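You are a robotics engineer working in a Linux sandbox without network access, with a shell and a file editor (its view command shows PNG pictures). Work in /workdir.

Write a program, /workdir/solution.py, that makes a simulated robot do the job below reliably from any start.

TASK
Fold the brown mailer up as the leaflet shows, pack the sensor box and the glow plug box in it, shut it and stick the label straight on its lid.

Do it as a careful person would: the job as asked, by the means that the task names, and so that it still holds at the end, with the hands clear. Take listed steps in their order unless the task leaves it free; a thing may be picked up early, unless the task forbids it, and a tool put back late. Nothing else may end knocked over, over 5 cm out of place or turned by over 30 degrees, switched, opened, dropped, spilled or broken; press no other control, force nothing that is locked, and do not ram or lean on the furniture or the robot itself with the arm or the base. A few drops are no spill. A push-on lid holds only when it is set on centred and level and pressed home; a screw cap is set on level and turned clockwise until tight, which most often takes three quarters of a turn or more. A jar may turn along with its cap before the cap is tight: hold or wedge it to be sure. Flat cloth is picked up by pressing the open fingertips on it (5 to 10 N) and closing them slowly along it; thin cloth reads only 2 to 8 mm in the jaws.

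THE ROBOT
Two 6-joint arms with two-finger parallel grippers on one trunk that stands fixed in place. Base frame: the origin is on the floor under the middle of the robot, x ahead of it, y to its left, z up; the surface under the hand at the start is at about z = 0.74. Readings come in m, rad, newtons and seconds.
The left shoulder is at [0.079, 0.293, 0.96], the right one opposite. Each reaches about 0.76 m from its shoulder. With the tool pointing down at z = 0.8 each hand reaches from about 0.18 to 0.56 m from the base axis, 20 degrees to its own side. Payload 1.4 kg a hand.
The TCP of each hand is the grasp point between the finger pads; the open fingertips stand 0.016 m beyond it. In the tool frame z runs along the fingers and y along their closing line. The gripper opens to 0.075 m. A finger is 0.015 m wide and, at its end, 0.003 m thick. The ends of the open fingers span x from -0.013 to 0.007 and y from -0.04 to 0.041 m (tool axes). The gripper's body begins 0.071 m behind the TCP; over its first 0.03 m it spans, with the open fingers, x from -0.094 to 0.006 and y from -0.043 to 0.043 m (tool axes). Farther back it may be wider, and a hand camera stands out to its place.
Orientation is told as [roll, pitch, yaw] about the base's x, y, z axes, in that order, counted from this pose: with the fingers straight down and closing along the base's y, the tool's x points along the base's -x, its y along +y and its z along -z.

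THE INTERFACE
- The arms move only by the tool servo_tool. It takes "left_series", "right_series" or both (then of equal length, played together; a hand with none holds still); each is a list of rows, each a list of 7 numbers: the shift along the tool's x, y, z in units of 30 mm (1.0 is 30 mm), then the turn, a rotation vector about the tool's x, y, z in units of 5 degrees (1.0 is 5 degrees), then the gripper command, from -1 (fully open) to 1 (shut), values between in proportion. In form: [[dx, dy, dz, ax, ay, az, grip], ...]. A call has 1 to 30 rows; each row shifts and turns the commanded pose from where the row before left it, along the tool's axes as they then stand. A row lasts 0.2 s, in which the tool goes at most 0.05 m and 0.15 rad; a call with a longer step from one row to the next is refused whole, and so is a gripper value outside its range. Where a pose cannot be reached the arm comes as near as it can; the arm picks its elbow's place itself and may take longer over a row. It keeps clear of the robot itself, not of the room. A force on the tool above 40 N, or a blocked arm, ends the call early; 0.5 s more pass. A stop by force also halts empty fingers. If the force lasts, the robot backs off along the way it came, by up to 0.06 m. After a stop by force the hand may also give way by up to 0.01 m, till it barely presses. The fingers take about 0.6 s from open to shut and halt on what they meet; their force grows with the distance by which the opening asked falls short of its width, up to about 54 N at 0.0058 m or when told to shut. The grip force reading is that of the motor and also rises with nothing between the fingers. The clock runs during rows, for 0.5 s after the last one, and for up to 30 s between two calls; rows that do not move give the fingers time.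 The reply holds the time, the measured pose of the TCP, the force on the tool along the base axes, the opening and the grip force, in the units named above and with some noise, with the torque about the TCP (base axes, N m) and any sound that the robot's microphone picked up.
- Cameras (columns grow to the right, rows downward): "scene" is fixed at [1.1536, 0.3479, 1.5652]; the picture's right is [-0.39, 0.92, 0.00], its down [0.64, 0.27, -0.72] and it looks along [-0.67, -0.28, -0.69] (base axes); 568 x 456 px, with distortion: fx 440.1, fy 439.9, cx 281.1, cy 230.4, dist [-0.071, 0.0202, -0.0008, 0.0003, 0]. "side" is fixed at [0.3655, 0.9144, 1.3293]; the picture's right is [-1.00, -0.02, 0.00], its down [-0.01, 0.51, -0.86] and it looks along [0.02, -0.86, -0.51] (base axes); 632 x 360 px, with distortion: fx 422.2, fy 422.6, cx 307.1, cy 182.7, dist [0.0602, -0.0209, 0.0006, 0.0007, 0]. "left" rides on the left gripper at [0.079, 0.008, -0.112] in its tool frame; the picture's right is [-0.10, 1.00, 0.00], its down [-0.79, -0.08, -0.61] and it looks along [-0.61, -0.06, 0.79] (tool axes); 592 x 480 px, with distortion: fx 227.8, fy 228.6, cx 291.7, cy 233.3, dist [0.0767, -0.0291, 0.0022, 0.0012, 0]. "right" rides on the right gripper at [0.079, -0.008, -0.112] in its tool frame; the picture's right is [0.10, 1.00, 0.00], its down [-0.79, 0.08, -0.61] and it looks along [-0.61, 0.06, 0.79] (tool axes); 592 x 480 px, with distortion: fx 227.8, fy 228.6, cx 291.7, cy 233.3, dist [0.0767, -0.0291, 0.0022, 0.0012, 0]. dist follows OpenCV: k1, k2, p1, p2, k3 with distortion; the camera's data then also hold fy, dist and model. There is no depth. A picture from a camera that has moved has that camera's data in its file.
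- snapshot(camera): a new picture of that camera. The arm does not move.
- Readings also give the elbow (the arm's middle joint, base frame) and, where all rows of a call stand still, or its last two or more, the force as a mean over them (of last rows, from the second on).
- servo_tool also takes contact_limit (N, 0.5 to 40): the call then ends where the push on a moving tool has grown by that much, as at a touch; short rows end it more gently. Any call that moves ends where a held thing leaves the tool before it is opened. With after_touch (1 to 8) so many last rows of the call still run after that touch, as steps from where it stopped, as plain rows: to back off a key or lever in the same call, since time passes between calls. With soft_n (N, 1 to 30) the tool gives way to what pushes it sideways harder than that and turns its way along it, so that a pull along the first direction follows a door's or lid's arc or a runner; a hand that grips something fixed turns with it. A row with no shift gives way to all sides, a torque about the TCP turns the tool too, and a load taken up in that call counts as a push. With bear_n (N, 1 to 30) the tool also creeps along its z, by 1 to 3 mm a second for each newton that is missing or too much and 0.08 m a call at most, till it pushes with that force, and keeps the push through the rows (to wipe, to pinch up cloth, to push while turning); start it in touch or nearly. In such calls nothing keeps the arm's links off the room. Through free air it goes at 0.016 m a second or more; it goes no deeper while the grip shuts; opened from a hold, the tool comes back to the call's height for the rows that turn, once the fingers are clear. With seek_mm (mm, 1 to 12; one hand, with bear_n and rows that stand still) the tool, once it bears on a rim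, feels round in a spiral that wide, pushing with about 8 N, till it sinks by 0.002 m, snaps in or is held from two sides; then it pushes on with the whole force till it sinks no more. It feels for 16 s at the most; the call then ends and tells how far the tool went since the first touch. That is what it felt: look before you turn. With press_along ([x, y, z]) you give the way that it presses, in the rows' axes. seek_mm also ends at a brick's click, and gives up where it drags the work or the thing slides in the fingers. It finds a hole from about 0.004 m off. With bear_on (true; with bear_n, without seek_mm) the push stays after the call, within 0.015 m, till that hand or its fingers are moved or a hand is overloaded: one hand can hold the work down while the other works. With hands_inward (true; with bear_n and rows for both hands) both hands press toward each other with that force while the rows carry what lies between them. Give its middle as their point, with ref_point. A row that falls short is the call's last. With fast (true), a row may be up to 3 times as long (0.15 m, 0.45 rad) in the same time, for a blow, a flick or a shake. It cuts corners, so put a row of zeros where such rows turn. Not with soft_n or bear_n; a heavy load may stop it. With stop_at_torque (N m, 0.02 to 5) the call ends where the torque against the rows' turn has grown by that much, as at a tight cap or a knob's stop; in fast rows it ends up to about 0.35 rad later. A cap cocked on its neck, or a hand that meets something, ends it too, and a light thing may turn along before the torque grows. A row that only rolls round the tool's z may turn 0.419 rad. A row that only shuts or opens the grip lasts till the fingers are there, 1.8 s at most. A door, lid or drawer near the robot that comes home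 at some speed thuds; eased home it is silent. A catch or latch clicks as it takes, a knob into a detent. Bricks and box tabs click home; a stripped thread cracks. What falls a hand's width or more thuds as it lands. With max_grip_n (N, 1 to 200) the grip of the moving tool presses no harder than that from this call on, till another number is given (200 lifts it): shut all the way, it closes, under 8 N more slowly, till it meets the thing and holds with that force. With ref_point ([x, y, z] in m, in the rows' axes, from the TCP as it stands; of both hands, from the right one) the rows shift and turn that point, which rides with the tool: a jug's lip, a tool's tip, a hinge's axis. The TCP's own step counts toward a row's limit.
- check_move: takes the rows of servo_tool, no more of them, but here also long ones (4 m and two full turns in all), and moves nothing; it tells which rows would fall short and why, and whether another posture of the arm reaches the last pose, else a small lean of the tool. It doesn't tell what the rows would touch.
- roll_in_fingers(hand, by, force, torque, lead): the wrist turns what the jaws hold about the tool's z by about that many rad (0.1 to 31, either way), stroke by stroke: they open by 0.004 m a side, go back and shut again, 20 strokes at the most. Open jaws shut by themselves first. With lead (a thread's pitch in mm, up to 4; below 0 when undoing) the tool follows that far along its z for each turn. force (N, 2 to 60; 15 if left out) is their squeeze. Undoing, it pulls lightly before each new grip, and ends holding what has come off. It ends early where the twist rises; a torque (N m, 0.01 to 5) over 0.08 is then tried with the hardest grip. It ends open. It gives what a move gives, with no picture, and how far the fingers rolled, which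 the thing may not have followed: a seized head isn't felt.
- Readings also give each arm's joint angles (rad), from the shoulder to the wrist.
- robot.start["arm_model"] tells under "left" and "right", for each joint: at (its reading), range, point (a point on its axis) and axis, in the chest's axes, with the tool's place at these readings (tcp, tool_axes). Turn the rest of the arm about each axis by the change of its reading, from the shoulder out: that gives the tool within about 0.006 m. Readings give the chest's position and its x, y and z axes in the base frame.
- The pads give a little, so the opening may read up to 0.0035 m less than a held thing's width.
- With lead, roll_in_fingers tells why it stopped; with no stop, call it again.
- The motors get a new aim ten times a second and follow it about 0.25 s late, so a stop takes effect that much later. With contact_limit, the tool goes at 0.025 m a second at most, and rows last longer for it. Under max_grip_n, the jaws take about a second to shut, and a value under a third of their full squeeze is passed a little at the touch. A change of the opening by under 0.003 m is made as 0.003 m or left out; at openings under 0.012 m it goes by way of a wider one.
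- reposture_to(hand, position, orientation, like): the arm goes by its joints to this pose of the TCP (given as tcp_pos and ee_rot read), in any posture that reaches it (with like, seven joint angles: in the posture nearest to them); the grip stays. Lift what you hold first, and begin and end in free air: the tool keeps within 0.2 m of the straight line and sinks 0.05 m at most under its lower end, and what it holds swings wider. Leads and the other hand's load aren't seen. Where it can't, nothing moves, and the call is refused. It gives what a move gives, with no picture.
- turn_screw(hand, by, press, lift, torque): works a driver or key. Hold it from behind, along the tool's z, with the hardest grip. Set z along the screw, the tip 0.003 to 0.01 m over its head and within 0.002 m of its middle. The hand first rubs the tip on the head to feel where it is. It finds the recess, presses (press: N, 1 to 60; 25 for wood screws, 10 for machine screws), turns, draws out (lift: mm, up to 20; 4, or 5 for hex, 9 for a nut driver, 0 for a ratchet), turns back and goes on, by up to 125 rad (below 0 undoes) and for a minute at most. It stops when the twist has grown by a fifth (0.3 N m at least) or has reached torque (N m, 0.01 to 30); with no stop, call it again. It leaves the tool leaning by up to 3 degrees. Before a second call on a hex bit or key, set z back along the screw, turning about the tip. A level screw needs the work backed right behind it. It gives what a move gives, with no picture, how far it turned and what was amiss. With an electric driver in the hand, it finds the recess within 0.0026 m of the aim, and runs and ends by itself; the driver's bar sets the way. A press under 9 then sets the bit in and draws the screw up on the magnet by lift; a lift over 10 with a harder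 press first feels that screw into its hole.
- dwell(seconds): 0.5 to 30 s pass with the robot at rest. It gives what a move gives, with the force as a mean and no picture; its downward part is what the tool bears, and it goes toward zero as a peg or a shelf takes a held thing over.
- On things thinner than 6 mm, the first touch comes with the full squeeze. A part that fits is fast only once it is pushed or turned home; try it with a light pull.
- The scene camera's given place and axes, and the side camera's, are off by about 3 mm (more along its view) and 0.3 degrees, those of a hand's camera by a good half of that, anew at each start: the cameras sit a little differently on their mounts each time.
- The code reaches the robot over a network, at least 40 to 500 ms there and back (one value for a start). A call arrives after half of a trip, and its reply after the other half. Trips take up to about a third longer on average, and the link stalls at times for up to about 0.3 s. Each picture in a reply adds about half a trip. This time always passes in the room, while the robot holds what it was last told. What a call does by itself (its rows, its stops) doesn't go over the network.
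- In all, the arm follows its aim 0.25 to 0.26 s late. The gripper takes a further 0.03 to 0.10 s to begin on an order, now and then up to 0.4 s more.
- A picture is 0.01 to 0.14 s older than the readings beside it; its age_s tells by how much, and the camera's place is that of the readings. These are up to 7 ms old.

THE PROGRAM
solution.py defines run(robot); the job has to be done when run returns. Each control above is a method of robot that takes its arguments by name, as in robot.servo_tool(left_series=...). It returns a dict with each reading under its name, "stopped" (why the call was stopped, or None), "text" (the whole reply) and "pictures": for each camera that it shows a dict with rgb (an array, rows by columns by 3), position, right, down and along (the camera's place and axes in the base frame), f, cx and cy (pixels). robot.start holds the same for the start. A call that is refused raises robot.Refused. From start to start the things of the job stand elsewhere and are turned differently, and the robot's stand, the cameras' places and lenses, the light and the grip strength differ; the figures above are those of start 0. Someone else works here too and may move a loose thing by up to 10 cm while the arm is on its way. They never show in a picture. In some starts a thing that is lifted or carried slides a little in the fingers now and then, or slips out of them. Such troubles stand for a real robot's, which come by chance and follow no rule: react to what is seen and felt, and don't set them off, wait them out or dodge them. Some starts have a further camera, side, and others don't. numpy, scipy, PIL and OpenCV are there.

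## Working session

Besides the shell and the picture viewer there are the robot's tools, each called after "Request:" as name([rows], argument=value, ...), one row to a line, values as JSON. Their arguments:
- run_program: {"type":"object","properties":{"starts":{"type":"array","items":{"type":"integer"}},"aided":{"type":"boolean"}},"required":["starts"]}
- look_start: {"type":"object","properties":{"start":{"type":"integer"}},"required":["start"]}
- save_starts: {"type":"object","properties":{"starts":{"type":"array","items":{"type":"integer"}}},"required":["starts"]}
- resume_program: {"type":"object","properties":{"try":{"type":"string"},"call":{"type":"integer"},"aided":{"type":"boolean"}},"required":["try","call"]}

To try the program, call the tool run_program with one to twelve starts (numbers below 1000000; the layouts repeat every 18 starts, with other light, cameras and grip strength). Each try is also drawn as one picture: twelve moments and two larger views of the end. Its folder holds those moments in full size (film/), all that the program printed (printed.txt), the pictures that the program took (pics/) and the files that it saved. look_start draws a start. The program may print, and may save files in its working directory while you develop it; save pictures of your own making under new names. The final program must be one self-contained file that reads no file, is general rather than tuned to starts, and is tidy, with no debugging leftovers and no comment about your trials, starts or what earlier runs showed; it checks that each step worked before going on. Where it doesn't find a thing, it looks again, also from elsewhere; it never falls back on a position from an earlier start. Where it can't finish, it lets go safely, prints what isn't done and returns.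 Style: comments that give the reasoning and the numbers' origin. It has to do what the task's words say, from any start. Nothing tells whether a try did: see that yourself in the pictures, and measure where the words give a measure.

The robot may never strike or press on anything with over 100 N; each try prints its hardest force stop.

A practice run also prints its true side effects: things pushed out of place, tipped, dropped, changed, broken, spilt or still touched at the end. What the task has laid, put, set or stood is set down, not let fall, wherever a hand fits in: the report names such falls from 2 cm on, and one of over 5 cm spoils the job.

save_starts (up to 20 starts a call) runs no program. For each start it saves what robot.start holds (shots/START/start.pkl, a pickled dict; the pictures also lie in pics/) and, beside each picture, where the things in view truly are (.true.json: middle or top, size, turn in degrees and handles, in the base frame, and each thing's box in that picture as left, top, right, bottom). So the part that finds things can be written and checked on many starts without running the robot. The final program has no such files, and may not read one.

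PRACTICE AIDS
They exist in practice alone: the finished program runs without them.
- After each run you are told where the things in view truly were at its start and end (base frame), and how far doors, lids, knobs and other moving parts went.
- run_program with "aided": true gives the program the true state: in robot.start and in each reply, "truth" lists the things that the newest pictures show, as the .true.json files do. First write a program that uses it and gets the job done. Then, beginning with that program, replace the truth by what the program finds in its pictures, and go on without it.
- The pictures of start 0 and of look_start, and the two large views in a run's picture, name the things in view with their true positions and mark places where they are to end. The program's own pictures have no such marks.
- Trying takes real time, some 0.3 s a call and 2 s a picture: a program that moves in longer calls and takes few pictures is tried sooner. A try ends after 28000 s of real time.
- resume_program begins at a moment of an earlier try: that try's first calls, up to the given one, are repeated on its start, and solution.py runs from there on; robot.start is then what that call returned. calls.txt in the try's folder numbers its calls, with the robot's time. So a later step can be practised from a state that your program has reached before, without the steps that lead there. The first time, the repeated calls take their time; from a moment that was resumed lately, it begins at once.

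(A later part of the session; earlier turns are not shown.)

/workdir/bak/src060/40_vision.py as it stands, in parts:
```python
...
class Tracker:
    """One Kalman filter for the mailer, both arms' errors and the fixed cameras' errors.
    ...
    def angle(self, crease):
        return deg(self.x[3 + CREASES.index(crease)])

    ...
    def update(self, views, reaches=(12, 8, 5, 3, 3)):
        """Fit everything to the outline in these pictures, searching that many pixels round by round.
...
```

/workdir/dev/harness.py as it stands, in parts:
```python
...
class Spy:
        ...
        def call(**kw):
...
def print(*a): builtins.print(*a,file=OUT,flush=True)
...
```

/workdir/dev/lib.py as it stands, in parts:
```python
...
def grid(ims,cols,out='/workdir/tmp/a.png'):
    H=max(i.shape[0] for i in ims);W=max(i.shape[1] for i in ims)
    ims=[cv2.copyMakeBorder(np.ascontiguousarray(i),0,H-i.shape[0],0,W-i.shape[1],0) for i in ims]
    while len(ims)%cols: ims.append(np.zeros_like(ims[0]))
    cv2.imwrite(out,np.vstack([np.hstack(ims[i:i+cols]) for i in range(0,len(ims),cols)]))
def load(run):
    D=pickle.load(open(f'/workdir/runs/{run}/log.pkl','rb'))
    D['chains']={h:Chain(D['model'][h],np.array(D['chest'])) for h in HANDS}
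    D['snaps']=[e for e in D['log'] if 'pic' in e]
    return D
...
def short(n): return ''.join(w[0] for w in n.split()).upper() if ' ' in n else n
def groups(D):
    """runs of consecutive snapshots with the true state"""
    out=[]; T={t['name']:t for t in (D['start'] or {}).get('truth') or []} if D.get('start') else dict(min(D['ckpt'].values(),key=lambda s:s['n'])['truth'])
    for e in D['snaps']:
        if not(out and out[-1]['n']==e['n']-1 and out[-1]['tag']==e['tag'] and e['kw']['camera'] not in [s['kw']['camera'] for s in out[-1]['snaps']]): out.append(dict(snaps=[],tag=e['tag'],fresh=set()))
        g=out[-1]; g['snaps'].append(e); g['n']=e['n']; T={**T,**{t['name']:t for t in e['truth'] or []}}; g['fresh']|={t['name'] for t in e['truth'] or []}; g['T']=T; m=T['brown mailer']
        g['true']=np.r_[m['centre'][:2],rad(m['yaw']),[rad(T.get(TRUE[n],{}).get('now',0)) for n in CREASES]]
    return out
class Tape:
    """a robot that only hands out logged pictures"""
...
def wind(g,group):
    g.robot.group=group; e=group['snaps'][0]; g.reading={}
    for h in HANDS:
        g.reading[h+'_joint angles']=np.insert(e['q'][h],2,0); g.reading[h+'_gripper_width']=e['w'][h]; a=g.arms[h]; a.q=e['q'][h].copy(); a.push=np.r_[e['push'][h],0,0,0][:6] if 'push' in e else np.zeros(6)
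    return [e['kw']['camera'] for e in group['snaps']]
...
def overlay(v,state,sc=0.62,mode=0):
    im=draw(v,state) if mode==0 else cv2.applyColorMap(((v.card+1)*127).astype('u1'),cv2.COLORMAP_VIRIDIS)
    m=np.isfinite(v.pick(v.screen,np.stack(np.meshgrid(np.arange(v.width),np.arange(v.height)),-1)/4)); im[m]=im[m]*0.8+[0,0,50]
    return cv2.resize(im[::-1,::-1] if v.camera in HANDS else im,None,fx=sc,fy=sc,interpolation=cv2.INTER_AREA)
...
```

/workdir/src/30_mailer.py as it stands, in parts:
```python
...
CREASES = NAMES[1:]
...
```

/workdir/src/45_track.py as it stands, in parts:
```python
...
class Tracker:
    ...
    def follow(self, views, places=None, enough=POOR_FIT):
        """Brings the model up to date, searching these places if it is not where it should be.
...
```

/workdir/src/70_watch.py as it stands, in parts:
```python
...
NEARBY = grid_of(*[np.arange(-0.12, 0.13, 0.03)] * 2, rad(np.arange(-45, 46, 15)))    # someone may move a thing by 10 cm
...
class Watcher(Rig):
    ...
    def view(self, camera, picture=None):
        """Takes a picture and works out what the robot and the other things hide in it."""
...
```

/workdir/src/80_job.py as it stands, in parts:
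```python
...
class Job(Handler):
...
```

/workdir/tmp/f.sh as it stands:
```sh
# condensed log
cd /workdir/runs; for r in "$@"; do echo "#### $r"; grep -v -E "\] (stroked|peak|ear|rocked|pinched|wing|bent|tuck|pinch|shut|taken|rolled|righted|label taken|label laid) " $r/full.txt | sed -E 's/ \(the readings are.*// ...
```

Request:
run_program(starts=[116,117,100,112], aided=true)

```text
start 116: the program ran to its end; ended at 970 s after 652 calls; force stops 1, the hardest at 40 N; side effects: none; picture: runs/066_start116/film.png
truly, at the start (base frame, m): brown mailer middle [0.26, -0.081, 0.741], turned -105.0 degrees; sensor box middle [0.403, 0.232, 0.75], turned -88.0 degrees; brown mailer inside top [0.264, -0.082, 0.743], turned -105.0 degrees; glow plug box middle [0.364, 0.383, 0.749], turned -37.0 degrees; label middle [0.24, -0.45, 0.815], turned -70.0 degrees; brown mailer back wall middle [0.345, -0.103, 0.741], turned to -0.0 degrees (shut 90.0, open 0.0); brown mailer right back ear middle [0.315, -0.213, 0.741], turned to 0.0 degrees (shut 90.0, open 0.0); brown mailer right outer wall middle [0.228, -0.204, 0.741], turned to -0.0 degrees (shut 90.0, open 0.0); brown mailer lid middle [0.428, -0.124, 0.741], turned to -0.0 degrees (shut 90.0, open 0.0); brown mailer right lid wing middle [0.401, -0.228, 0.741], turned to 0.0 degrees (shut 90.0, open 0.0); brown mailer front wall middle [0.176, -0.059, 0.741], turned to 0.0 degrees (shut 90.0, open 0.0); brown mailer left back ear middle [0.372, 0.008, 0.741], turned to 0.0 degrees (shut 90.0, open 0.0); brown mailer right wall top middle [0.219, -0.24, 0.741], turned to 0.0 degrees (shut 90.0, open 0.0); brown mailer left wall top middle [0.301, 0.078, 0.741], turned to 0.0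 degrees (shut 90.0, open 0.0); brown mailer left outer wall middle [0.292, 0.042, 0.741], turned to -0.0 degrees (shut 90.0, open 0.0); brown mailer left inner wall middle [0.31, 0.113, 0.741], turned to 0.0 degrees (shut 90.0, open 0.0)
truly, at the end (base frame, m): brown mailer middle [0.605, 0.053, 0.795], turned 1.0 degrees; sensor box middle [0.394, 0.496, 0.75], turned 61.0 degrees; brown mailer inside top [0.605, 0.054, 0.791], turned 1.0 degrees; glow plug box middle [0.592, 0.064, 0.758], turned 1.0 degrees; label middle [0.24, -0.45, 0.815], turned -70.0 degrees; label feeder middle [0.28, -0.435, 0.777], turned -70.0 degrees; brown mailer left lid wing middle [0.496, 0.17, 0.742], turned to 1.7 degrees (shut 90.0, open 0.0); brown mailer left wall top middle [0.514, 0.118, 0.796], turned to 82.3 degrees (shut 90.0, open 0.0); brown mailer left front ear middle [0.515, 0.083, 0.826], turned to 89.5 degrees (shut 90.0, open 0.0); brown mailer left outer wall middle [0.511, 0.084, 0.796], turned to 89.6 degrees (shut 90.0, open 0.0); brown mailer left inner wall middle [0.518, 0.086, 0.796], turned to 97.1 degrees (shut 90.0, open 0.0); brown mailer tuck flap middle [0.601, 0.254, 0.749], turned to 15.2 degrees (shut 90.0, open 0.0); brown mailer left back ear middle [0.515, 0.083, 0.766], turned to 89.5 degrees (shut 90.0, open 0.0); brown mailer front wall middle [0.605, 0.086, 0.85], turned to 90.1 degrees (shut 90.0, open 0.0); brown mailer lid middle [0.603, 0.172, 0.742], turned to -0.2 degrees (shut 90.0, open 0.0)
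truly, parts that move: brown mailer back wall turns from 90 (shut) to 0 (open) degrees: -0 at the start, -0 to 144.9 on the way, 90 at the end; brown mailer right back ear turns from 90 (shut) to 0 (open) degrees: 0 at the start, -10.7 to 140.6 on the way, 89.5 at the end; brown mailer right outer wall turns from 90 (shut) to 0 (open) degrees: -0 at the start, -0.1 to 90.4 on the way, 89.6 at the end; brown mailer lid turns from 90 (shut) to 0 (open) degrees: -0 at the start, -16.3 to 39.6 on the way, -0.2 at the end; brown mailer right lid wing turns from 90 (shut) to 0 (open) degrees: 0 at the start, -5.1 to 0.9 on the way, 0.9 at the end; brown mailer front wall turns from 90 (shut) to 0 (open) degrees: 0 at the start, 0 to 147.2 on the way, 90.1 at the end; brown mailer left back ear turns from 90 (shut) to 0 (open) degrees: 0 at the start, -23.5 to 140.9 on the way, 89.5 at the end; brown mailer right wall top turns from 90 (shut) to 0 (open) degrees: 0 at the start, -0.3 to 98.7 on the way, 83.8 at the end
NO SIDE
FAILED packing the sensor box did not succeed ['packing the sensor box']
finished 652 970.2

start 117: the program ran to its end; ended at 1231 s after 896 calls; force stops 1, the hardest at 40 N; side effects: none; picture: runs/066_start117/film.png
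truly, at the start (base frame, m): brown mailer middle [0.319, 0.133, 0.741], turned 150.0 degrees; sensor box middle [0.363, 0.41, 0.75], turned 86.0 degrees; brown mailer inside top [0.317, 0.13, 0.743], turned 150.0 degrees; glow plug box middle [0.433, 0.286, 0.749], turned 165.0 degrees; label middle [0.516, -0.295, 0.815], turned -128.0 degrees; brown mailer lid middle [0.231, -0.016, 0.741], turned to -0.0 degrees (shut 90.0, open 0.0); brown mailer back wall middle [0.275, 0.057, 0.741], turned to -0.0 degrees (shut 90.0, open 0.0); brown mailer right front ear middle [0.265, 0.265, 0.741], turned to -0.0 degrees (shut 90.0, open 0.0); brown mailer left lid wing middle [0.323, -0.07, 0.741], turned to 0.0 degrees (shut 90.0, open 0.0); brown mailer left back ear middle [0.373, 0.001, 0.741], turned to 0.0 degrees (shut 90.0, open 0.0); brown mailer tuck flap middle [0.189, -0.087, 0.741], turned to -0.0 degrees (shut 90.0, open 0.0); brown mailer front wall middle [0.363, 0.208, 0.741], turned to -0.0 degrees (shut 90.0, open 0.0); brown mailer right lid wing middle [0.139, 0.038, 0.741], turned to -0.0 degrees (shut 90.0, open 0.0); brown mailer right outer wall middle [0.21, 0.197, 0.741], turned to -0.0 degrees (shut 90.0, open 0.0); brown mailer right back ear middle [0.177, 0.117, 0.741], turned to -0.0 degrees (shut 90.0, open 0.0); brown mailer right wall top middle [0.178, 0.216, 0.741], turned to -0.0 degrees (shut 90.0, open 0.0)
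truly, at the end (base frame, m): brown mailer middle [0.379, 0.048, 0.741], turned -105.0 degrees; label middle [0.377, 0.026, 0.808], turned -104.0 degrees; brown mailer left wall top middle [0.402, 0.136, 0.809], turned to 79.6 degrees (shut 90.0, open 0.0); brown mailer left outer wall middle [0.403, 0.139, 0.775], turned to 89.7 degrees (shut 90.0, open 0.0); brown mailer left inner wall middle [0.401, 0.132, 0.777], turned to 99.7 degrees (shut 90.0, open 0.0); brown mailer left lid wing middle [0.401, 0.125, 0.782], turned to 96.8 degrees (shut 90.0, open 0.0); label feeder middle [0.55, -0.321, 0.777], turned -128.0 degrees; brown mailer front wall middle [0.327, 0.062, 0.775], turned to 89.3 degrees (shut 90.0, open 0.0); brown mailer tuck flap middle [0.33, 0.061, 0.774], turned to 88.1 degrees (shut 90.0, open 0.0); brown mailer lid middle [0.38, 0.048, 0.806], turned to 91.5 degrees (shut 90.0, open 0.0); brown mailer right wall top middle [0.356, -0.039, 0.809], turned to 80.6 degrees (shut 90.0, open 0.0); brown mailer right outer wall middle [0.356, -0.042, 0.775], turned to 89.7 degrees (shut 90.0, open 0.0); brown mailer right inner wall middle [0.357, -0.035, 0.777], turned to 98.7 degrees (shut 90.0, open 0.0); brown mailer back wall middle [0.431, 0.035, 0.775], turned to 91.0 degrees (shut 90.0, open 0.0)
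truly, parts that move: brown mailer lid turns from 90 (shut) to 0 (open) degrees: -0 at the start, -18.4 to 91.5 on the way, 91.5 at the end; brown mailer back wall turns from 90 (shut) to 0 (open) degrees: -0 at the start, -0 to 143 on the way, 91 at the end; brown mailer right front ear turns from 90 (shut) to 0 (open) degrees: -0 at the start, -24.9 to 148.4 on the way, 89.5 at the end; brown mailer left lid wing turns from 90 (shut) to 0 (open) degrees: 0 at the start, 0 to 163 on the way, 96.8 at the end; brown mailer left back ear turns from 90 (shut) to 0 (open) degrees: 0 at the start, -18.2 to 141.3 on the way, 89.5 at the end; brown mailer tuck flap turns from 90 (shut) to 0 (open) degrees: -0 at the start, -0.2 to 115.2 on the way, 88.1 at the end; brown mailer front wall turns from 90 (shut) to 0 (open) degrees: -0 at the start, -0.1 to 145.5 on the way, 89.3 at the end; brown mailer right lid wing turns from 90 (shut) to 0 (open) degrees: -0 at the start, -4.7 to 163.1 on the way, 96.5 at the end
label on lid [23.6  2.  -0.2]
finished 896 1231.3

start 100: the program ran to its end; ended at 1532 s after 957 calls; force stops 1, the hardest at 40 N; side effects: none; picture: runs/066_start100/film.png
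truly, at the start (base frame, m): brown mailer middle [0.285, -0.061, 0.741], turned -148.0 degrees; sensor box middle [0.282, 0.24, 0.75], turned 53.0 degrees; brown mailer inside top [0.287, -0.064, 0.743], turned -148.0 degrees; glow plug box middle [0.355, 0.123, 0.749], turned -44.0 degrees; label middle [0.313, -0.495, 0.815], turned -87.0 degrees; brown mailer left front ear middle [0.337, 0.072, 0.741], turned to -0.0 degrees (shut 90.0, open 0.0); brown mailer front wall middle [0.239, 0.013, 0.741], turned to 0.0 degrees (shut 90.0, open 0.0); brown mailer left outer wall middle [0.393, 0.006, 0.741], turned to -0.0 degrees (shut 90.0, open 0.0); brown mailer left wall top middle [0.424, 0.026, 0.741], turned to 0.0 degrees (shut 90.0, open 0.0); brown mailer left inner wall middle [0.455, 0.045, 0.741], turned to 0.0 degrees (shut 90.0, open 0.0); brown mailer right back ear middle [0.234, -0.194, 0.741], turned to 0.0 degrees (shut 90.0, open 0.0); brown mailer back wall middle [0.332, -0.135, 0.741], turned to -0.0 degrees (shut 90.0, open 0.0); brown mailer right lid wing middle [0.286, -0.264, 0.741], turned to 0.0 degrees (shut 90.0, open 0.0); brown mailer lid middle [0.377, -0.208, 0.741], turned to -0.0 degrees (shut 90.0, open 0.0); brown mailer right outer wall middle [0.177, -0.128, 0.741], turned to -0.0 degrees (shut 90.0, open 0.0); brown mailer right wall top middle [0.146, -0.147, 0.741], turned to -0.0 degrees (shut 90.0, open 0.0)
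truly, at the end (base frame, m): brown mailer middle [0.402, 0.008, 0.741], turned -50.0 degrees; label middle [0.416, -0.006, 0.808], turned -50.0 degrees; label feeder middle [0.356, -0.492, 0.777], turned -87.0 degrees; brown mailer left wall top middle [0.344, 0.077, 0.809], turned to 84.9 degrees (shut 90.0, open 0.0); brown mailer left outer wall middle [0.342, 0.08, 0.775], turned to 89.6 degrees (shut 90.0, open 0.0); brown mailer left inner wall middle [0.347, 0.074, 0.776], turned to 94.4 degrees (shut 90.0, open 0.0); brown mailer left lid wing middle [0.353, 0.07, 0.782], turned to 97.2 degrees (shut 90.0, open 0.0); brown mailer right front ear middle [0.437, -0.08, 0.774], turned to 89.5 degrees (shut 90.0, open 0.0); brown mailer right wall top middle [0.46, -0.061, 0.809], turned to 86.8 degrees (shut 90.0, open 0.0); brown mailer front wall middle [0.361, -0.027, 0.775], turned to 89.3 degrees (shut 90.0, open 0.0); brown mailer right outer wall middle [0.463, -0.063, 0.775], turned to 89.6 degrees (shut 90.0, open 0.0); brown mailer tuck flap middle [0.363, -0.025, 0.774], turned to 88.1 degrees (shut 90.0, open 0.0); brown mailer right inner wall middle [0.458, -0.058, 0.776], turned to 92.6 degrees (shut 90.0, open 0.0); brown mailer lid middle [0.403, 0.009, 0.806], turned to 91.5 degrees (shut 90.0, open 0.0); brown mailer right lid wing middle [0.454, -0.051, 0.782], turned to 97.4 degrees (shut 90.0, open 0.0); brown mailer back wall middle [0.443, 0.043, 0.775], turned to 91.1 degrees (shut 90.0, open 0.0)
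truly, parts that move: brown mailer left front ear turns from 90 (shut) to 0 (open) degrees: -0 at the start, -23.5 to 147.7 on the way, 89.5 at the end; brown mailer front wall turns from 90 (shut) to 0 (open) degrees: 0 at the start, 0 to 145 on the way, 89.3 at the end; brown mailer left outer wall turns from 90 (shut) to 0 (open) degrees: -0 at the start, -0 to 90.4 on the way, 89.6 at the end; brown mailer left wall top turns from 90 (shut) to 0 (open) degrees: 0 at the start, -0.2 to 98.1 on the way, 84.9 at the end; brown mailer left inner wall turns from 90 (shut) to 0 (open) degrees: 0 at the start, 0 to 108.8 on the way, 94.4 at the end; brown mailer right back ear turns from 90 (shut) to 0 (open) degrees: 0 at the start, -13.5 to 142 on the way, 89.5 at the end; brown mailer back wall turns from 90 (shut) to 0 (open) degrees: -0 at the start, -0.1 to 146.9 on the way, 91.1 at the end; brown mailer right lid wing turns from 90 (shut) to 0 (open) degrees: 0 at the start, -6.7 to 163.7 on the way, 97.4 at the end
label on lid [20.4  0.  -1.4]
finished 957 1532.0

start 112: the program ran to its end; ended at 1127 s after 855 calls; force stops 0; side effects: none; picture: runs/066_start112/film.png
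truly, at the start (base frame, m): brown mailer middle [0.407, 0.008, 0.741], turned -65.0 degrees; sensor box middle [0.34, 0.43, 0.75], turned -40.0 degrees; brown mailer inside top [0.41, 0.01, 0.743], turned -65.0 degrees; glow plug box middle [0.443, 0.278, 0.749], turned -174.0 degrees; label middle [0.366, -0.357, 0.815], turned -97.0 degrees; brown mailer left inner wall middle [0.323, 0.19, 0.741], turned to 0.0 degrees (shut 90.0, open 0.0); brown mailer left wall top middle [0.338, 0.157, 0.741], turned to 0.0 degrees (shut 90.0, open 0.0); brown mailer left outer wall middle [0.353, 0.123, 0.741], turned to -0.0 degrees (shut 90.0, open 0.0); brown mailer front wall middle [0.327, -0.028, 0.741], turned to 0.0 degrees (shut 90.0, open 0.0); brown mailer left back ear middle [0.437, 0.148, 0.741], turned to 0.0 degrees (shut 90.0, open 0.0); brown mailer right front ear middle [0.376, -0.131, 0.741], turned to -0.0 degrees (shut 90.0, open 0.0); brown mailer left front ear middle [0.281, 0.075, 0.741], turned to -0.0 degrees (shut 90.0, open 0.0); brown mailer left lid wing middle [0.519, 0.178, 0.741], turned to 0.0 degrees (shut 90.0, open 0.0); brown mailer right outer wall middle [0.46, -0.107, 0.741], turned to -0.0 degrees (shut 90.0, open 0.0); brown mailer back wall middle [0.486, 0.045, 0.741], turned to -0.0 degrees (shut 90.0, open 0.0); brown mailer right wall top middle [0.475, -0.14, 0.741], turned to 0.0 degrees (shut 90.0, open 0.0)
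truly, at the end (base frame, m): brown mailer middle [0.393, 0.053, 0.741], turned -93.0 degrees; sensor box middle [0.417, 0.062, 0.753], turned -92.0 degrees; brown mailer inside top [0.397, 0.053, 0.743], turned -93.0 degrees; glow plug box middle [0.364, 0.063, 0.752], turned -93.0 degrees; label middle [0.366, -0.357, 0.815], turned -97.0 degrees; label feeder middle [0.409, -0.362, 0.777], turned -97.0 degrees; brown mailer left lid wing middle [0.415, 0.132, 0.854], turned to 96.9 degrees (shut 90.0, open 0.0); brown mailer left wall top middle [0.397, 0.144, 0.809], turned to 78.9 degrees (shut 90.0, open 0.0); brown mailer left front ear middle [0.366, 0.145, 0.774], turned to 89.5 degrees (shut 90.0, open 0.0); brown mailer left outer wall middle [0.397, 0.147, 0.775], turned to 89.7 degrees (shut 90.0, open 0.0); brown mailer left inner wall middle [0.396, 0.14, 0.777], turned to 100.3 degrees (shut 90.0, open 0.0); brown mailer left back ear middle [0.427, 0.142, 0.774], turned to 89.5 degrees (shut 90.0, open 0.0); brown mailer tuck flap middle [0.395, 0.053, 0.916], turned to 68.5 degrees (shut 90.0, open 0.0); brown mailer lid middle [0.436, 0.052, 0.86], turned to 12.6 degrees (shut 90.0, open 0.0); brown mailer right lid wing middle [0.408, -0.027, 0.854], turned to 94.3 degrees (shut 90.0, open 0.0); brown mailer front wall middle [0.338, 0.056, 0.775], turned to 89.5 degrees (shut 90.0, open 0.0)
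truly, parts that move: brown mailer left inner wall turns from 90 (shut) to 0 (open) degrees: 0 at the start, 0 to 110.3 on the way, 100.3 at the end; brown mailer left wall top turns from 90 (shut) to 0 (open) degrees: 0 at the start, -0.3 to 87.7 on the way, 78.9 at the end; brown mailer left outer wall turns from 90 (shut) to 0 (open) degrees: -0 at the start, -0.2 to 90.4 on the way, 89.7 at the end; brown mailer front wall turns from 90 (shut) to 0 (open) degrees: 0 at the start, 0 to 147.1 on the way, 89.5 at the end; brown mailer left back ear turns from 90 (shut) to 0 (open) degrees: 0 at the start, -16.2 to 144.5 on the way, 89.5 at the end; brown mailer right front ear turns from 90 (shut) to 0 (open) degrees: -0 at the start, -27.9 to 151.8 on the way, 89.5 at the end; brown mailer left front ear turns from 90 (shut) to 0 (open) degrees: -0 at the start, -27.9 to 145.6 on the way, 89.5 at the end; brown mailer left lid wing turns from 90 (shut) to 0 (open) degrees: 0 at the start, 0 to 163.1 on the way, 96.9 at the end
FAILED shutting the lid did not succeed ['shutting the lid']
finished 855 1127.0
```

```bash
cd /workdir; cat > tmp/g.sh <<'E'
# only what is unusual
cd /workdir; for r in "$@"; do sh tmp/f.sh $r | sed -E 's/ \[[0-9]+\] glance (left|right) 1 ?(front=[0-9]+ )?PLACE\(-?[0-9],-?[0-9],-?[01]\.[0-9]\)//g; s/ PLACE\(-?[0-9],-?[0-9],-?[01]\.[0-9]\)//g; s/ [LR](T=82|I=97)//g; s/ +/ /g' ; done
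E
sh tmp/g.sh 066_start116 | tail -9;  sh tmp/g.sh 066_start112 | tail -9
```

```text
 == rolling right wall [479] !! heard: click, click [486] look 0.99 (487,43,-110) front=92 RO=90 RT=90 RI=95 !RT=90(83) [489] look 0.98 front=95 RBE=90 
 == packing glow plug box to [412.5 60. ] -50 [511] look 0.97 (473,49,-95) front=91 lid=0 to [412.5 60. ] -45 [527] look 0.98 (412,61,-45) [530] glow (318,508,90) err (-4,-1,0) [551] look 0.77 back=47 !back=47(90) [551] glow in (-12,1,0) err (-5,-1,0)
 == making room for second box [556] glance left 4 !back=46(90) [566] look 0.77 (415,64,-44) lid=5 LW=3 !back=46(89) !lid=5(-2) [566] glow in (-11,-30,-0) err (-4,-2,1)
 == packing sensor box [569] sens (392,493,61) err (-4,-1,1) [575] !! (left hand): force 40 N [581] glance left 4 (540,-28,1) front=88 back=97 lid=11 tuck=19 !lid=11(20) packing sensor box: mailer keeps moving [596] PEER left [541.1 -84.3 776.5] False [597] PEER right [541.1 -84.3 776.5] True [600] look 0.21 front 0.29 front 0.52 left wing (595,168,77) front=100 back=94 lid=93 tuck=-4 LW=74 PLACE(-21,99,84.9) !front=100(90) !lid=93(1) !tuck [600] sens (391,494,61) err (-3,-2,-0)
 == packing sensor box to [425. 100.] -90 packing sensor box: hands cannot move mailer where it is needed [604] PEER left [637.2 137.9 740. ] True [608] PEER left [637.2 137.9 740. ] True [611] look 0.67 0.43 0.61 (601,106,-179) front=22 back=70 lid=111 tuck=4 LW=-26 RW=76 PLACE(-4,53,-179.8) !front=22(90) !back=70(90) !lid=111(-0) !tuc
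 == packing sensor box to [425. 100.] -90 packing sensor box: hands cannot move mailer where it is needed [614] PEER left [601.4 106.8 740. ] False [614] PEER right [601.4 106.8 740. ] False [617] PEER left [602.4 106.6 740. ] False [617] PEER right [602.4 106.6 740. ] False [620] look 0.62 0.63 0.62 lid=87 tuck=119 PLACE(-3,54,179.6) !front=20(90) !back=67(90) !lid=87(-0) !tuck=119(15) !LW=-24(2) TILT 90
 == packing sensor box to [425. 100.] -90 packing sensor box: hands cannot move mailer where it is needed [624] PEER left [707.9 71.4 830.9] True [627] PEER left [602.9 107.7 740. ] False [627] PEER right [602.9 107.7 740. ] False [630] look 0.63 left wing 0.50 0.51 front=17 LW=49 RW=60 PLACE(-2,54,179.2) !front=17(90) !back=68(90) !RW=60(1) TILT 90
 == packing sensor box to [425. 100.] -90 packing sensor box: hands cannot move mailer where it is needed [638] PEER right [702.3 95.1 807.8] False [638] PEER left [702.3 95.1 807.8] False [641] look 0.48 front 0.54 left wing 0.56 left wing (604,108,181) front=10 back=78 lid=83 tuck=50 LW=58 PLACE(-1,55,179.6) !front=10(90) !back=78(90) 
 == packing sensor box to [425. 100.] -90 packing sensor box: hands cannot move mailer where it is needed [645] PEER left [700.1 98.4 804.6] True [648] PEER right [700.2 92.2 806. ] False [648] PEER left [700.2 92.2 806. ] False [651] look 0.55 left wing 0.57 left wing 0.57 left wing (604,107,-179) back=74 tuck=53 LW=46 RW=78 PLACE(-1,54,179.7) !front=11(90) !back=74(90) TILT FAILED packing sensor box did not succeed ['packing sensor box'] finished 652 970.2 == ckpt end call 652
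 == packing sensor box [624] sens (441,493,121) err (-1,-4,1) [648] look 0.96 [648] sens in (-11,23,1) err (-1,-4,1)
 == bending tuck to [375. 140.] -80 room 0.83 [668] look 0.95 (370,141,-80) [695] look 0.93 (366,141,-80) lid=-6 tuck=51 
 == folding right wing [709] !! left forearm leant on something, up to 5 N: [712] !! left forearm leant on something, up to 9 N: [713] !! left forearm leant on something, up to 7 N: [718] look 0.93 (365,141,-80) RW=96 
 == folding left wing [734] glance left 1 (364,138,-82) back=90 lid=-2 TILT 2 [755] look 0.95 (365,139,-82) tuck=43 LW=88 !LW=88(97) TILT 1
 == shutting lid to [375. 60.] -105 [780] look 0.95 (371,59,-105) LW=97 RW=91 [833] look 0.90 (391,48,-93) lid=12 tuck=65 LW=90 !LW=90(97) [837] look 0.90 !LW=90(97)
 == shutting lid to [375. 40.] -100 shutting lid: hands cannot move mailer where it is needed [841] look 0.90 LW=93 
 == shutting lid to [375. 40.] -100 shutting lid: hands cannot move mailer where it is needed [845] look 0.91 LW=96 
 == shutting lid to [375. 40.] -100 shutting lid: hands cannot move mailer where it is needed [849] look 0.91 
 == shutting lid to [375. 40.] -100 shutting lid: hands cannot move mailer where it is needed [853] look 0.90 FAILED shutting lid did not succeed ['shutting lid'] finished 855 1127.0 == ckpt end call 855
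```

View /workdir/runs/066_start116/film.png

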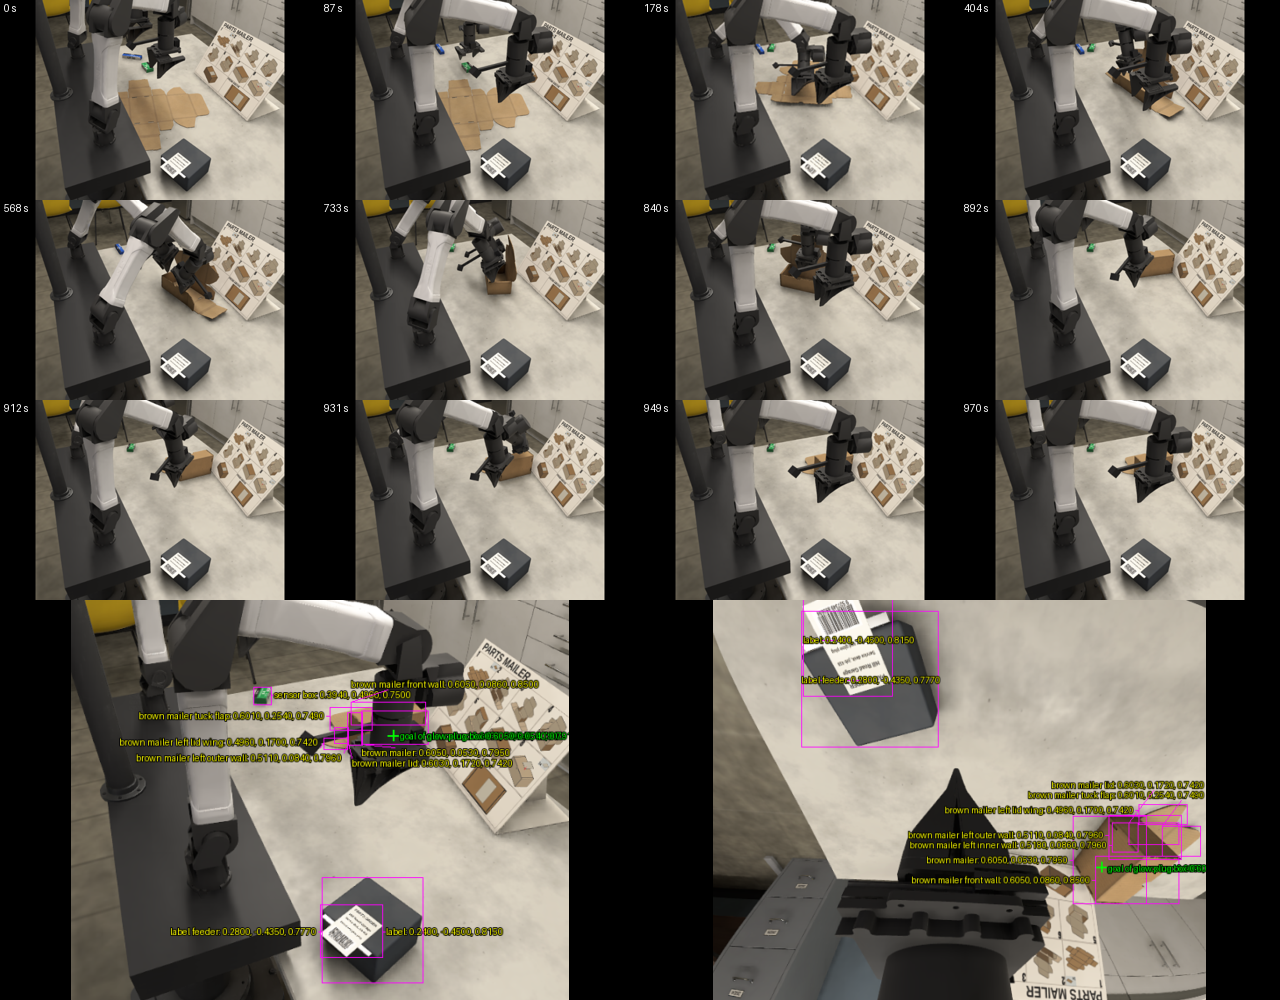

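```bash
cd /workdir && cat src/40_vision.py; cat > tmp/c19.py <<'E'
import sys; sys.path.insert(0,'/workdir/dev')
from lib import *
# replay looks: run call...
D=load(sys.argv[1]); g=Job(Tape(D)); tr=g.tracker; ims=[]
Tracker.note=lambda s,*a: abs(a[1]-a[2])>7 and print('  sweep %s %.0f -> %.0f lead %.1f doubt %.1f'%a)
for n in map(int,sys.argv[2:]):
    G=next(G for G in groups(D) if G['n']>=n); ck=max((s for s in D['ckpt'].values() if s['n']<=n),key=lambda s:s['n']); g.__dict__.update(ck['extra']); tr.locked=set(ck['locked'])
    e=G['snaps'][0]; tr.x,tr.cov=e['x'].copy(),e['cov'].copy(); x0=tr['mailer'].copy(); V=[g.view(c) for c in wind(g,G)]
    ims+=[overlay(v,x0,0.7) for v in V]+[overlay(v,x0,0.7,1) for v in V]
    print(n,'%.2f'%tr.follow(V,tr['mailer'][:3]+NEARBY),{short(c):round(tr.angle(c)) for c in CREASES if c not in tr.locked})
grid(ims,len(V))
E
python3 tmp/c19.py 066_start116 551
```

```text
# ------------------------------------------------------------------ pictures

class View:
    """One picture, its lens, and the camera's pose (read at first, then corrected)."""

    COARSE = 4      # pixels to a cell of the map of what screens the view

    def __init__(self, camera, picture, joints=None, bend=0, newtons=0):
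        self.camera, self.joints, self.bend = camera, joints, bend
        self.rgb = np.asarray(picture["rgb"])
        self.height, self.width = self.rgb.shape[:2]
        self.focal = np.array([picture["f"], picture.get("fy", picture["f"])])
        self.centre = np.array([picture["cx"], picture["cy"]])
        self.dist = np.array(picture.get("dist", np.zeros(5)), float)
        axes = np.array([picture[k] for k in ("right", "down", "along")], float).T
        self.pose = self.read = pose(picture["position"], Rotation.from_matrix(axes).as_matrix())
        # Play in the joints leaves a hand picture 0.6 mm and 0.1 degrees off the arm's model, more under load.
        self.play = np.repeat([0.0006, rad(0.1)], 3) * (1 + newtons / 3 if camera in HANDS else 0.3)
        self.jitter = np.zeros(6)
        # Logarithms turn the light's strength and a camera's colour cast into plain offsets.
        red, green, blue = np.moveaxis(cv2.GaussianBlur(np.log(self.rgb.astype(np.float32) + 6), (0, 0), 0.7), -1, 0)
        self.light, self.warmth = (red + green + blue) / 3, red - blue
        self.green = green - (2 * red + blue) / 3       # nil for card as for grey things
        smooth = cv2.GaussianBlur(np.log(self.rgb.mean(-1, dtype=np.float32) + 20), (0, 0), 0.9)
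        self.slope = np.stack(np.gradient(smooth)[::-1], -1)
        self.card = self.sight_lines = self.robot_screen = self.screen = None

    def balance(self, table_light, table_warmth):
        """Rates each pixel from -1 (not card) to 1. Card is 0.45 warmer than the table, less where it glares."""
        self.warmth = self.warmth - table_warmth
        middle = np.interp(self.light, np.log([40, 150, 200]), [0.30, 0.27, 0.18]).astype(np.float32)
        brown = np.minimum((self.warmth - middle) / 0.12, (0.2 - np.abs(cv2.blur(self.green, (3, 3)))) / 0.05)
        self.card = brown.clip(-1, 1) * ((self.light - np.log(12)) / 0.4).clip(0, 1)
        self.light = self.light - table_light

    def hide_robot(self, centres, radii):
        """Notes how far one can see in each direction before the robot is in the way."""
        cells = np.stack(np.meshgrid(*(np.arange(0, n + self.COARSE, self.COARSE) for n in (self.width, self.height))), -1)
        self.sight_lines = self.rays(cells).astype(np.float32).reshape(*cells.shape[:2], 3)
        centres = (centres - self.eye).astype(np.float32)
        along = self.sight_lines @ centres.T
        inside = (radii ** 2 - (centres ** 2).sum(1)).astype(np.float32) + along ** 2
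        entry = along - np.sqrt(np.abs(inside))
        self.robot_screen = np.where((inside > 0) & (entry > 0.02), entry, np.inf).min(-1)

    def hide(self, blocks):
        """The same with these things in the way as well."""
        self.screen = self.robot_screen
        for back, low, high in [BEAM, *blocks]:
            lines = np.moveaxis(self.sight_lines @ back[:3, :3].T + 1e-9, -1, 0)
            first, second = ((corner - apply(back, self.eye))[:, None, None] / lines for corner in (low, high))
            entry, out = reduce(np.maximum, np.minimum(first, second)), reduce(np.minimum, np.maximum(first, second))
            self.screen = np.where((0 < entry) & (entry < out), np.minimum(self.screen, entry), self.screen)

    @property
    def eye(self):
        return self.pose[:3, 3]

    def project(self, P):
        """Pixels of base-frame points; those far outside the view land far outside the picture."""
        c = (np.asarray(P, float) - self.eye) @ self.pose[:3, :3]
        depth = np.maximum(c[..., 2], 1e-3)
        x, y = c[..., 0] / depth, c[..., 1] / depth
        r2 = x * x + y * y
        near = np.minimum(r2, 3.0)      # the distortion polynomial holds only inside the picture
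        k1, k2, p1, p2, k3 = self.dist
        radial = 1 + near * (k1 + near * (k2 + near * k3))
        fade = near / np.maximum(r2, 1e-12)
        u = x * radial + fade * (2 * p1 * x * y + p2 * (r2 + 2 * x * x))
        v = y * radial + fade * (2 * p2 * x * y + p1 * (r2 + 2 * y * y))
        return np.clip(np.stack([u, v], -1) * self.focal + self.centre, -2e4, 2e4)

    def rays(self, uv):
        """Base-frame directions through pixels."""
        K = np.array([[self.focal[0], 0, self.centre[0]], [0, self.focal[1], self.centre[1]], [0, 0, 1]])
        xy = cv2.undistortPoints(np.asarray(uv, float).reshape(-1, 1, 2), K, self.dist)[:, 0]
        return unit(np.c_[xy, np.ones(len(xy))] @ self.pose[:3, :3].T)

    def on_level(self, uv, z):
        """Where the rays through pixels meet the level z."""
        d = self.rays(uv)
        return self.eye + d * ((z - self.eye[2]) / np.minimum(d[:, 2], -1e-6))[:, None]

    def holds(self, uv, border=3):
        return ((uv[..., 0] > border) & (uv[..., 0] < self.width - 1 - border)
                & (uv[..., 1] > border) & (uv[..., 1] < self.height - 1 - border))

    def shows(self, P, uv):
        """Whether these pixels lie in the picture with a free view as far as the points P."""
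        return self.holds(uv) & (self.pick(self.screen, uv / self.COARSE) > np.linalg.norm(P - self.eye, axis=-1))

    @staticmethod
    def pick(image, uv):
        column, row = ((uv[..., i] + 0.5).astype(int).clip(0, image.shape[1 - i] - 1) for i in (0, 1))
        return image[row, column]

    def across(self, P, along):
        """Pixels of points on lines, and the pixel directions square to those lines."""
        uv = self.project(P)
        return uv, unit(self.project(P + 1e-4 * along) - uv)[..., ::-1] * [1, -1]

    def edge_strength(self, uv, n, spread):
        """The steepest change of brightness across a line, less that along it, within so many pixels."""
        slope = self.pick(self.slope, uv + np.multiply.outer(np.linspace(-1, 1, 5), n * spread[..., None]))
        return (np.abs(slope[..., 0] * n[..., 0] + slope[..., 1] * n[..., 1])
                - np.abs(slope[..., 0] * n[..., 1] - slope[..., 1] * n[..., 0])).max(0)


def carried(frames, owner, P, directions=False):
    """Points of the flat blank, each taken along with its own panel."""
    own = frames[..., owner, :3, :]
    return (own[..., :3] @ P[..., None])[..., 0] + (0 if directions else own[..., 3])


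def panel_hits(frames, eye, P):
    """How far beyond each point the ray to it meets each panel: negative before it, infinite if not at all."""
    R = frames[..., :3, :3]
    start, way = (eye - frames[..., None, :3, 3]) @ R, (P - eye)[..., None, :, :] @ R
    t = (CARD / 2 - start[..., 2]) / (way[..., 2] + 1e-12)
    x, y = (((start[..., i] + t * way[..., i]) * 1000 + 300.5).clip(0, 599).astype(int) for i in (0, 1))
    met = (BLANK[y, x] == np.arange(len(NAMES))[:, None]) & (t > 0)
    return np.where(met, (t - 1) * np.linalg.norm(P - eye, axis=-1)[..., None, :], np.inf)


def evidence(view, frames, moving):
    """How well a picture bears out each of a stack of guesses at the poses of the moving panels.

    They should cover brown that no other panel explains, and their cut edges and sharp folds should
    show even against other card. A clear edge counts about 1 for each centimetre."""
    mine = moving[FACE_OWNER]
    P = carried(frames, FACE_OWNER[mine], FACE_PLACE[mine])
    uv, met = view.project(P), np.isfinite(panel_hits(frames, view.eye, P))
    facing = np.abs((frames[..., :3, 2][:, FACE_OWNER[mine]] * unit(P - view.eye)).sum(-1))
    share = facing * ~met[:, ~moving].any(1) / np.maximum(1, met.sum(1))
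    score = 0.7 * (share * view.shows(P, uv) * view.pick(view.card, uv)).sum(1)
    mine = moving[RIM_OWNER] & (RIM_BEYOND < RIM_OWNER)
    ups = frames[..., :3, 2]
    sharp = (RIM_BEYOND[mine] < 0) | ((ups[:, RIM_OWNER[mine]] * ups[:, RIM_BEYOND[mine]]).sum(-1) < 0.7).all(0)
    P, along = carried(frames, RIM_OWNER[mine], RIM_PLACE[mine]), carried(frames, RIM_OWNER[mine], np.cross(Z, RIM_NORMAL[mine]), True)
    uv, n = view.across(P, along)
    length = np.linalg.norm(np.cross(along, unit(P - view.eye)), axis=-1)
    seen = sharp & view.shows(P, uv) & (panel_hits(frames, view.eye, P).min(1) > -0.001)
    strength = view.edge_strength(uv, n, (0.002 * view.focal[0] / np.linalg.norm(P - view.eye, axis=-1)).clip(0.7, 4))
    return score + (seen * length * np.interp(strength, [0.005, 0.035], [-0.5, 0.6])).sum(1)


def silhouette(view, frames):
    """Points of the model that lie on its outline in this picture, with their outward pixel directions."""
    P, out = carried(frames, RIM_OWNER, RIM_PLACE), carried(frames, RIM_OWNER, RIM_NORMAL, True)
    up = frames[RIM_OWNER, :3, 2]
    uv, n = view.across(P, np.cross(up, out))
    n *= np.sign(((view.project(P + 1e-4 * out) - uv) * n).sum(1))[:, None]
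    # Of the card's two faces, the one that stands farther out draws the outline.
    P = P + up * (CARD / 2) * np.sign(((view.project(P + 1e-4 * up) - uv) * n).sum(1))[:, None]
    uv = view.project(P)
    mask = np.zeros((view.height, view.width), np.uint8)
    for name, frame in zip(NAMES, frames):
        for face in view.project(apply(frame, OUTLINES[name] + CARD * np.array([[0 * Z], [Z]]))):
            cv2.fillPoly(mask, [np.round(face * 8).astype(np.int32)], 1, shift=3)
    mask = cv2.morphologyEx(mask, cv2.MORPH_CLOSE, np.ones((3, 3), np.uint8))
    free = view.shows(P, uv) & (view.pick(mask, uv + 2 * n) == 0) & (view.pick(mask, uv + 4 * n) == 0)
    return P[free], n[free], RIM_OWNER[free]


def find_edges(view, P, n, reach):
    """Pixel offsets along n, each within its reach, to where the card ends, and which of them were found."""
    steps = np.arange(-reach.max(initial=1) - 3.5, reach.max(initial=1) + 3.6, 0.5)
    line = view.project(P)[:, None] + steps[:, None] * n[:, None]
    card = map_coordinates(view.card, [line[..., 1], line[..., 0]], order=1, mode="nearest")
    free, steps = view.shows(P[:, None], line), steps[4:-4]
    drop = (card[:, :-8] - card[:, 8:]) * free[:, :-8] * free[:, 8:]
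    far = np.abs(steps) / reach[:, None]
    best = np.argmax(drop * (1 - 0.35 * far) * (far <= 1), 1)
    # Where the rating falls most steeply within 2 pixels of the best place is the edge.
    window = (best[:, None] + np.arange(9), best[:, None] + np.arange(8))
    fall = np.maximum(-np.diff(np.take_along_axis(card, window[0], 1)), 1e-3) ** 2
    offset = steps[0] - 1.75 + 0.5 * (fall * window[1]).sum(1) / fall.sum(1)
    return offset, drop[np.arange(len(P)), best] > 1
  sweep back 89 -> 47 lead 10.6 doubt 1.2
551 0.77 {'front': 89, 'back': 47, 'lid': 1, 'tuck': 15, 'LW': 1, 'RW': -1}
```

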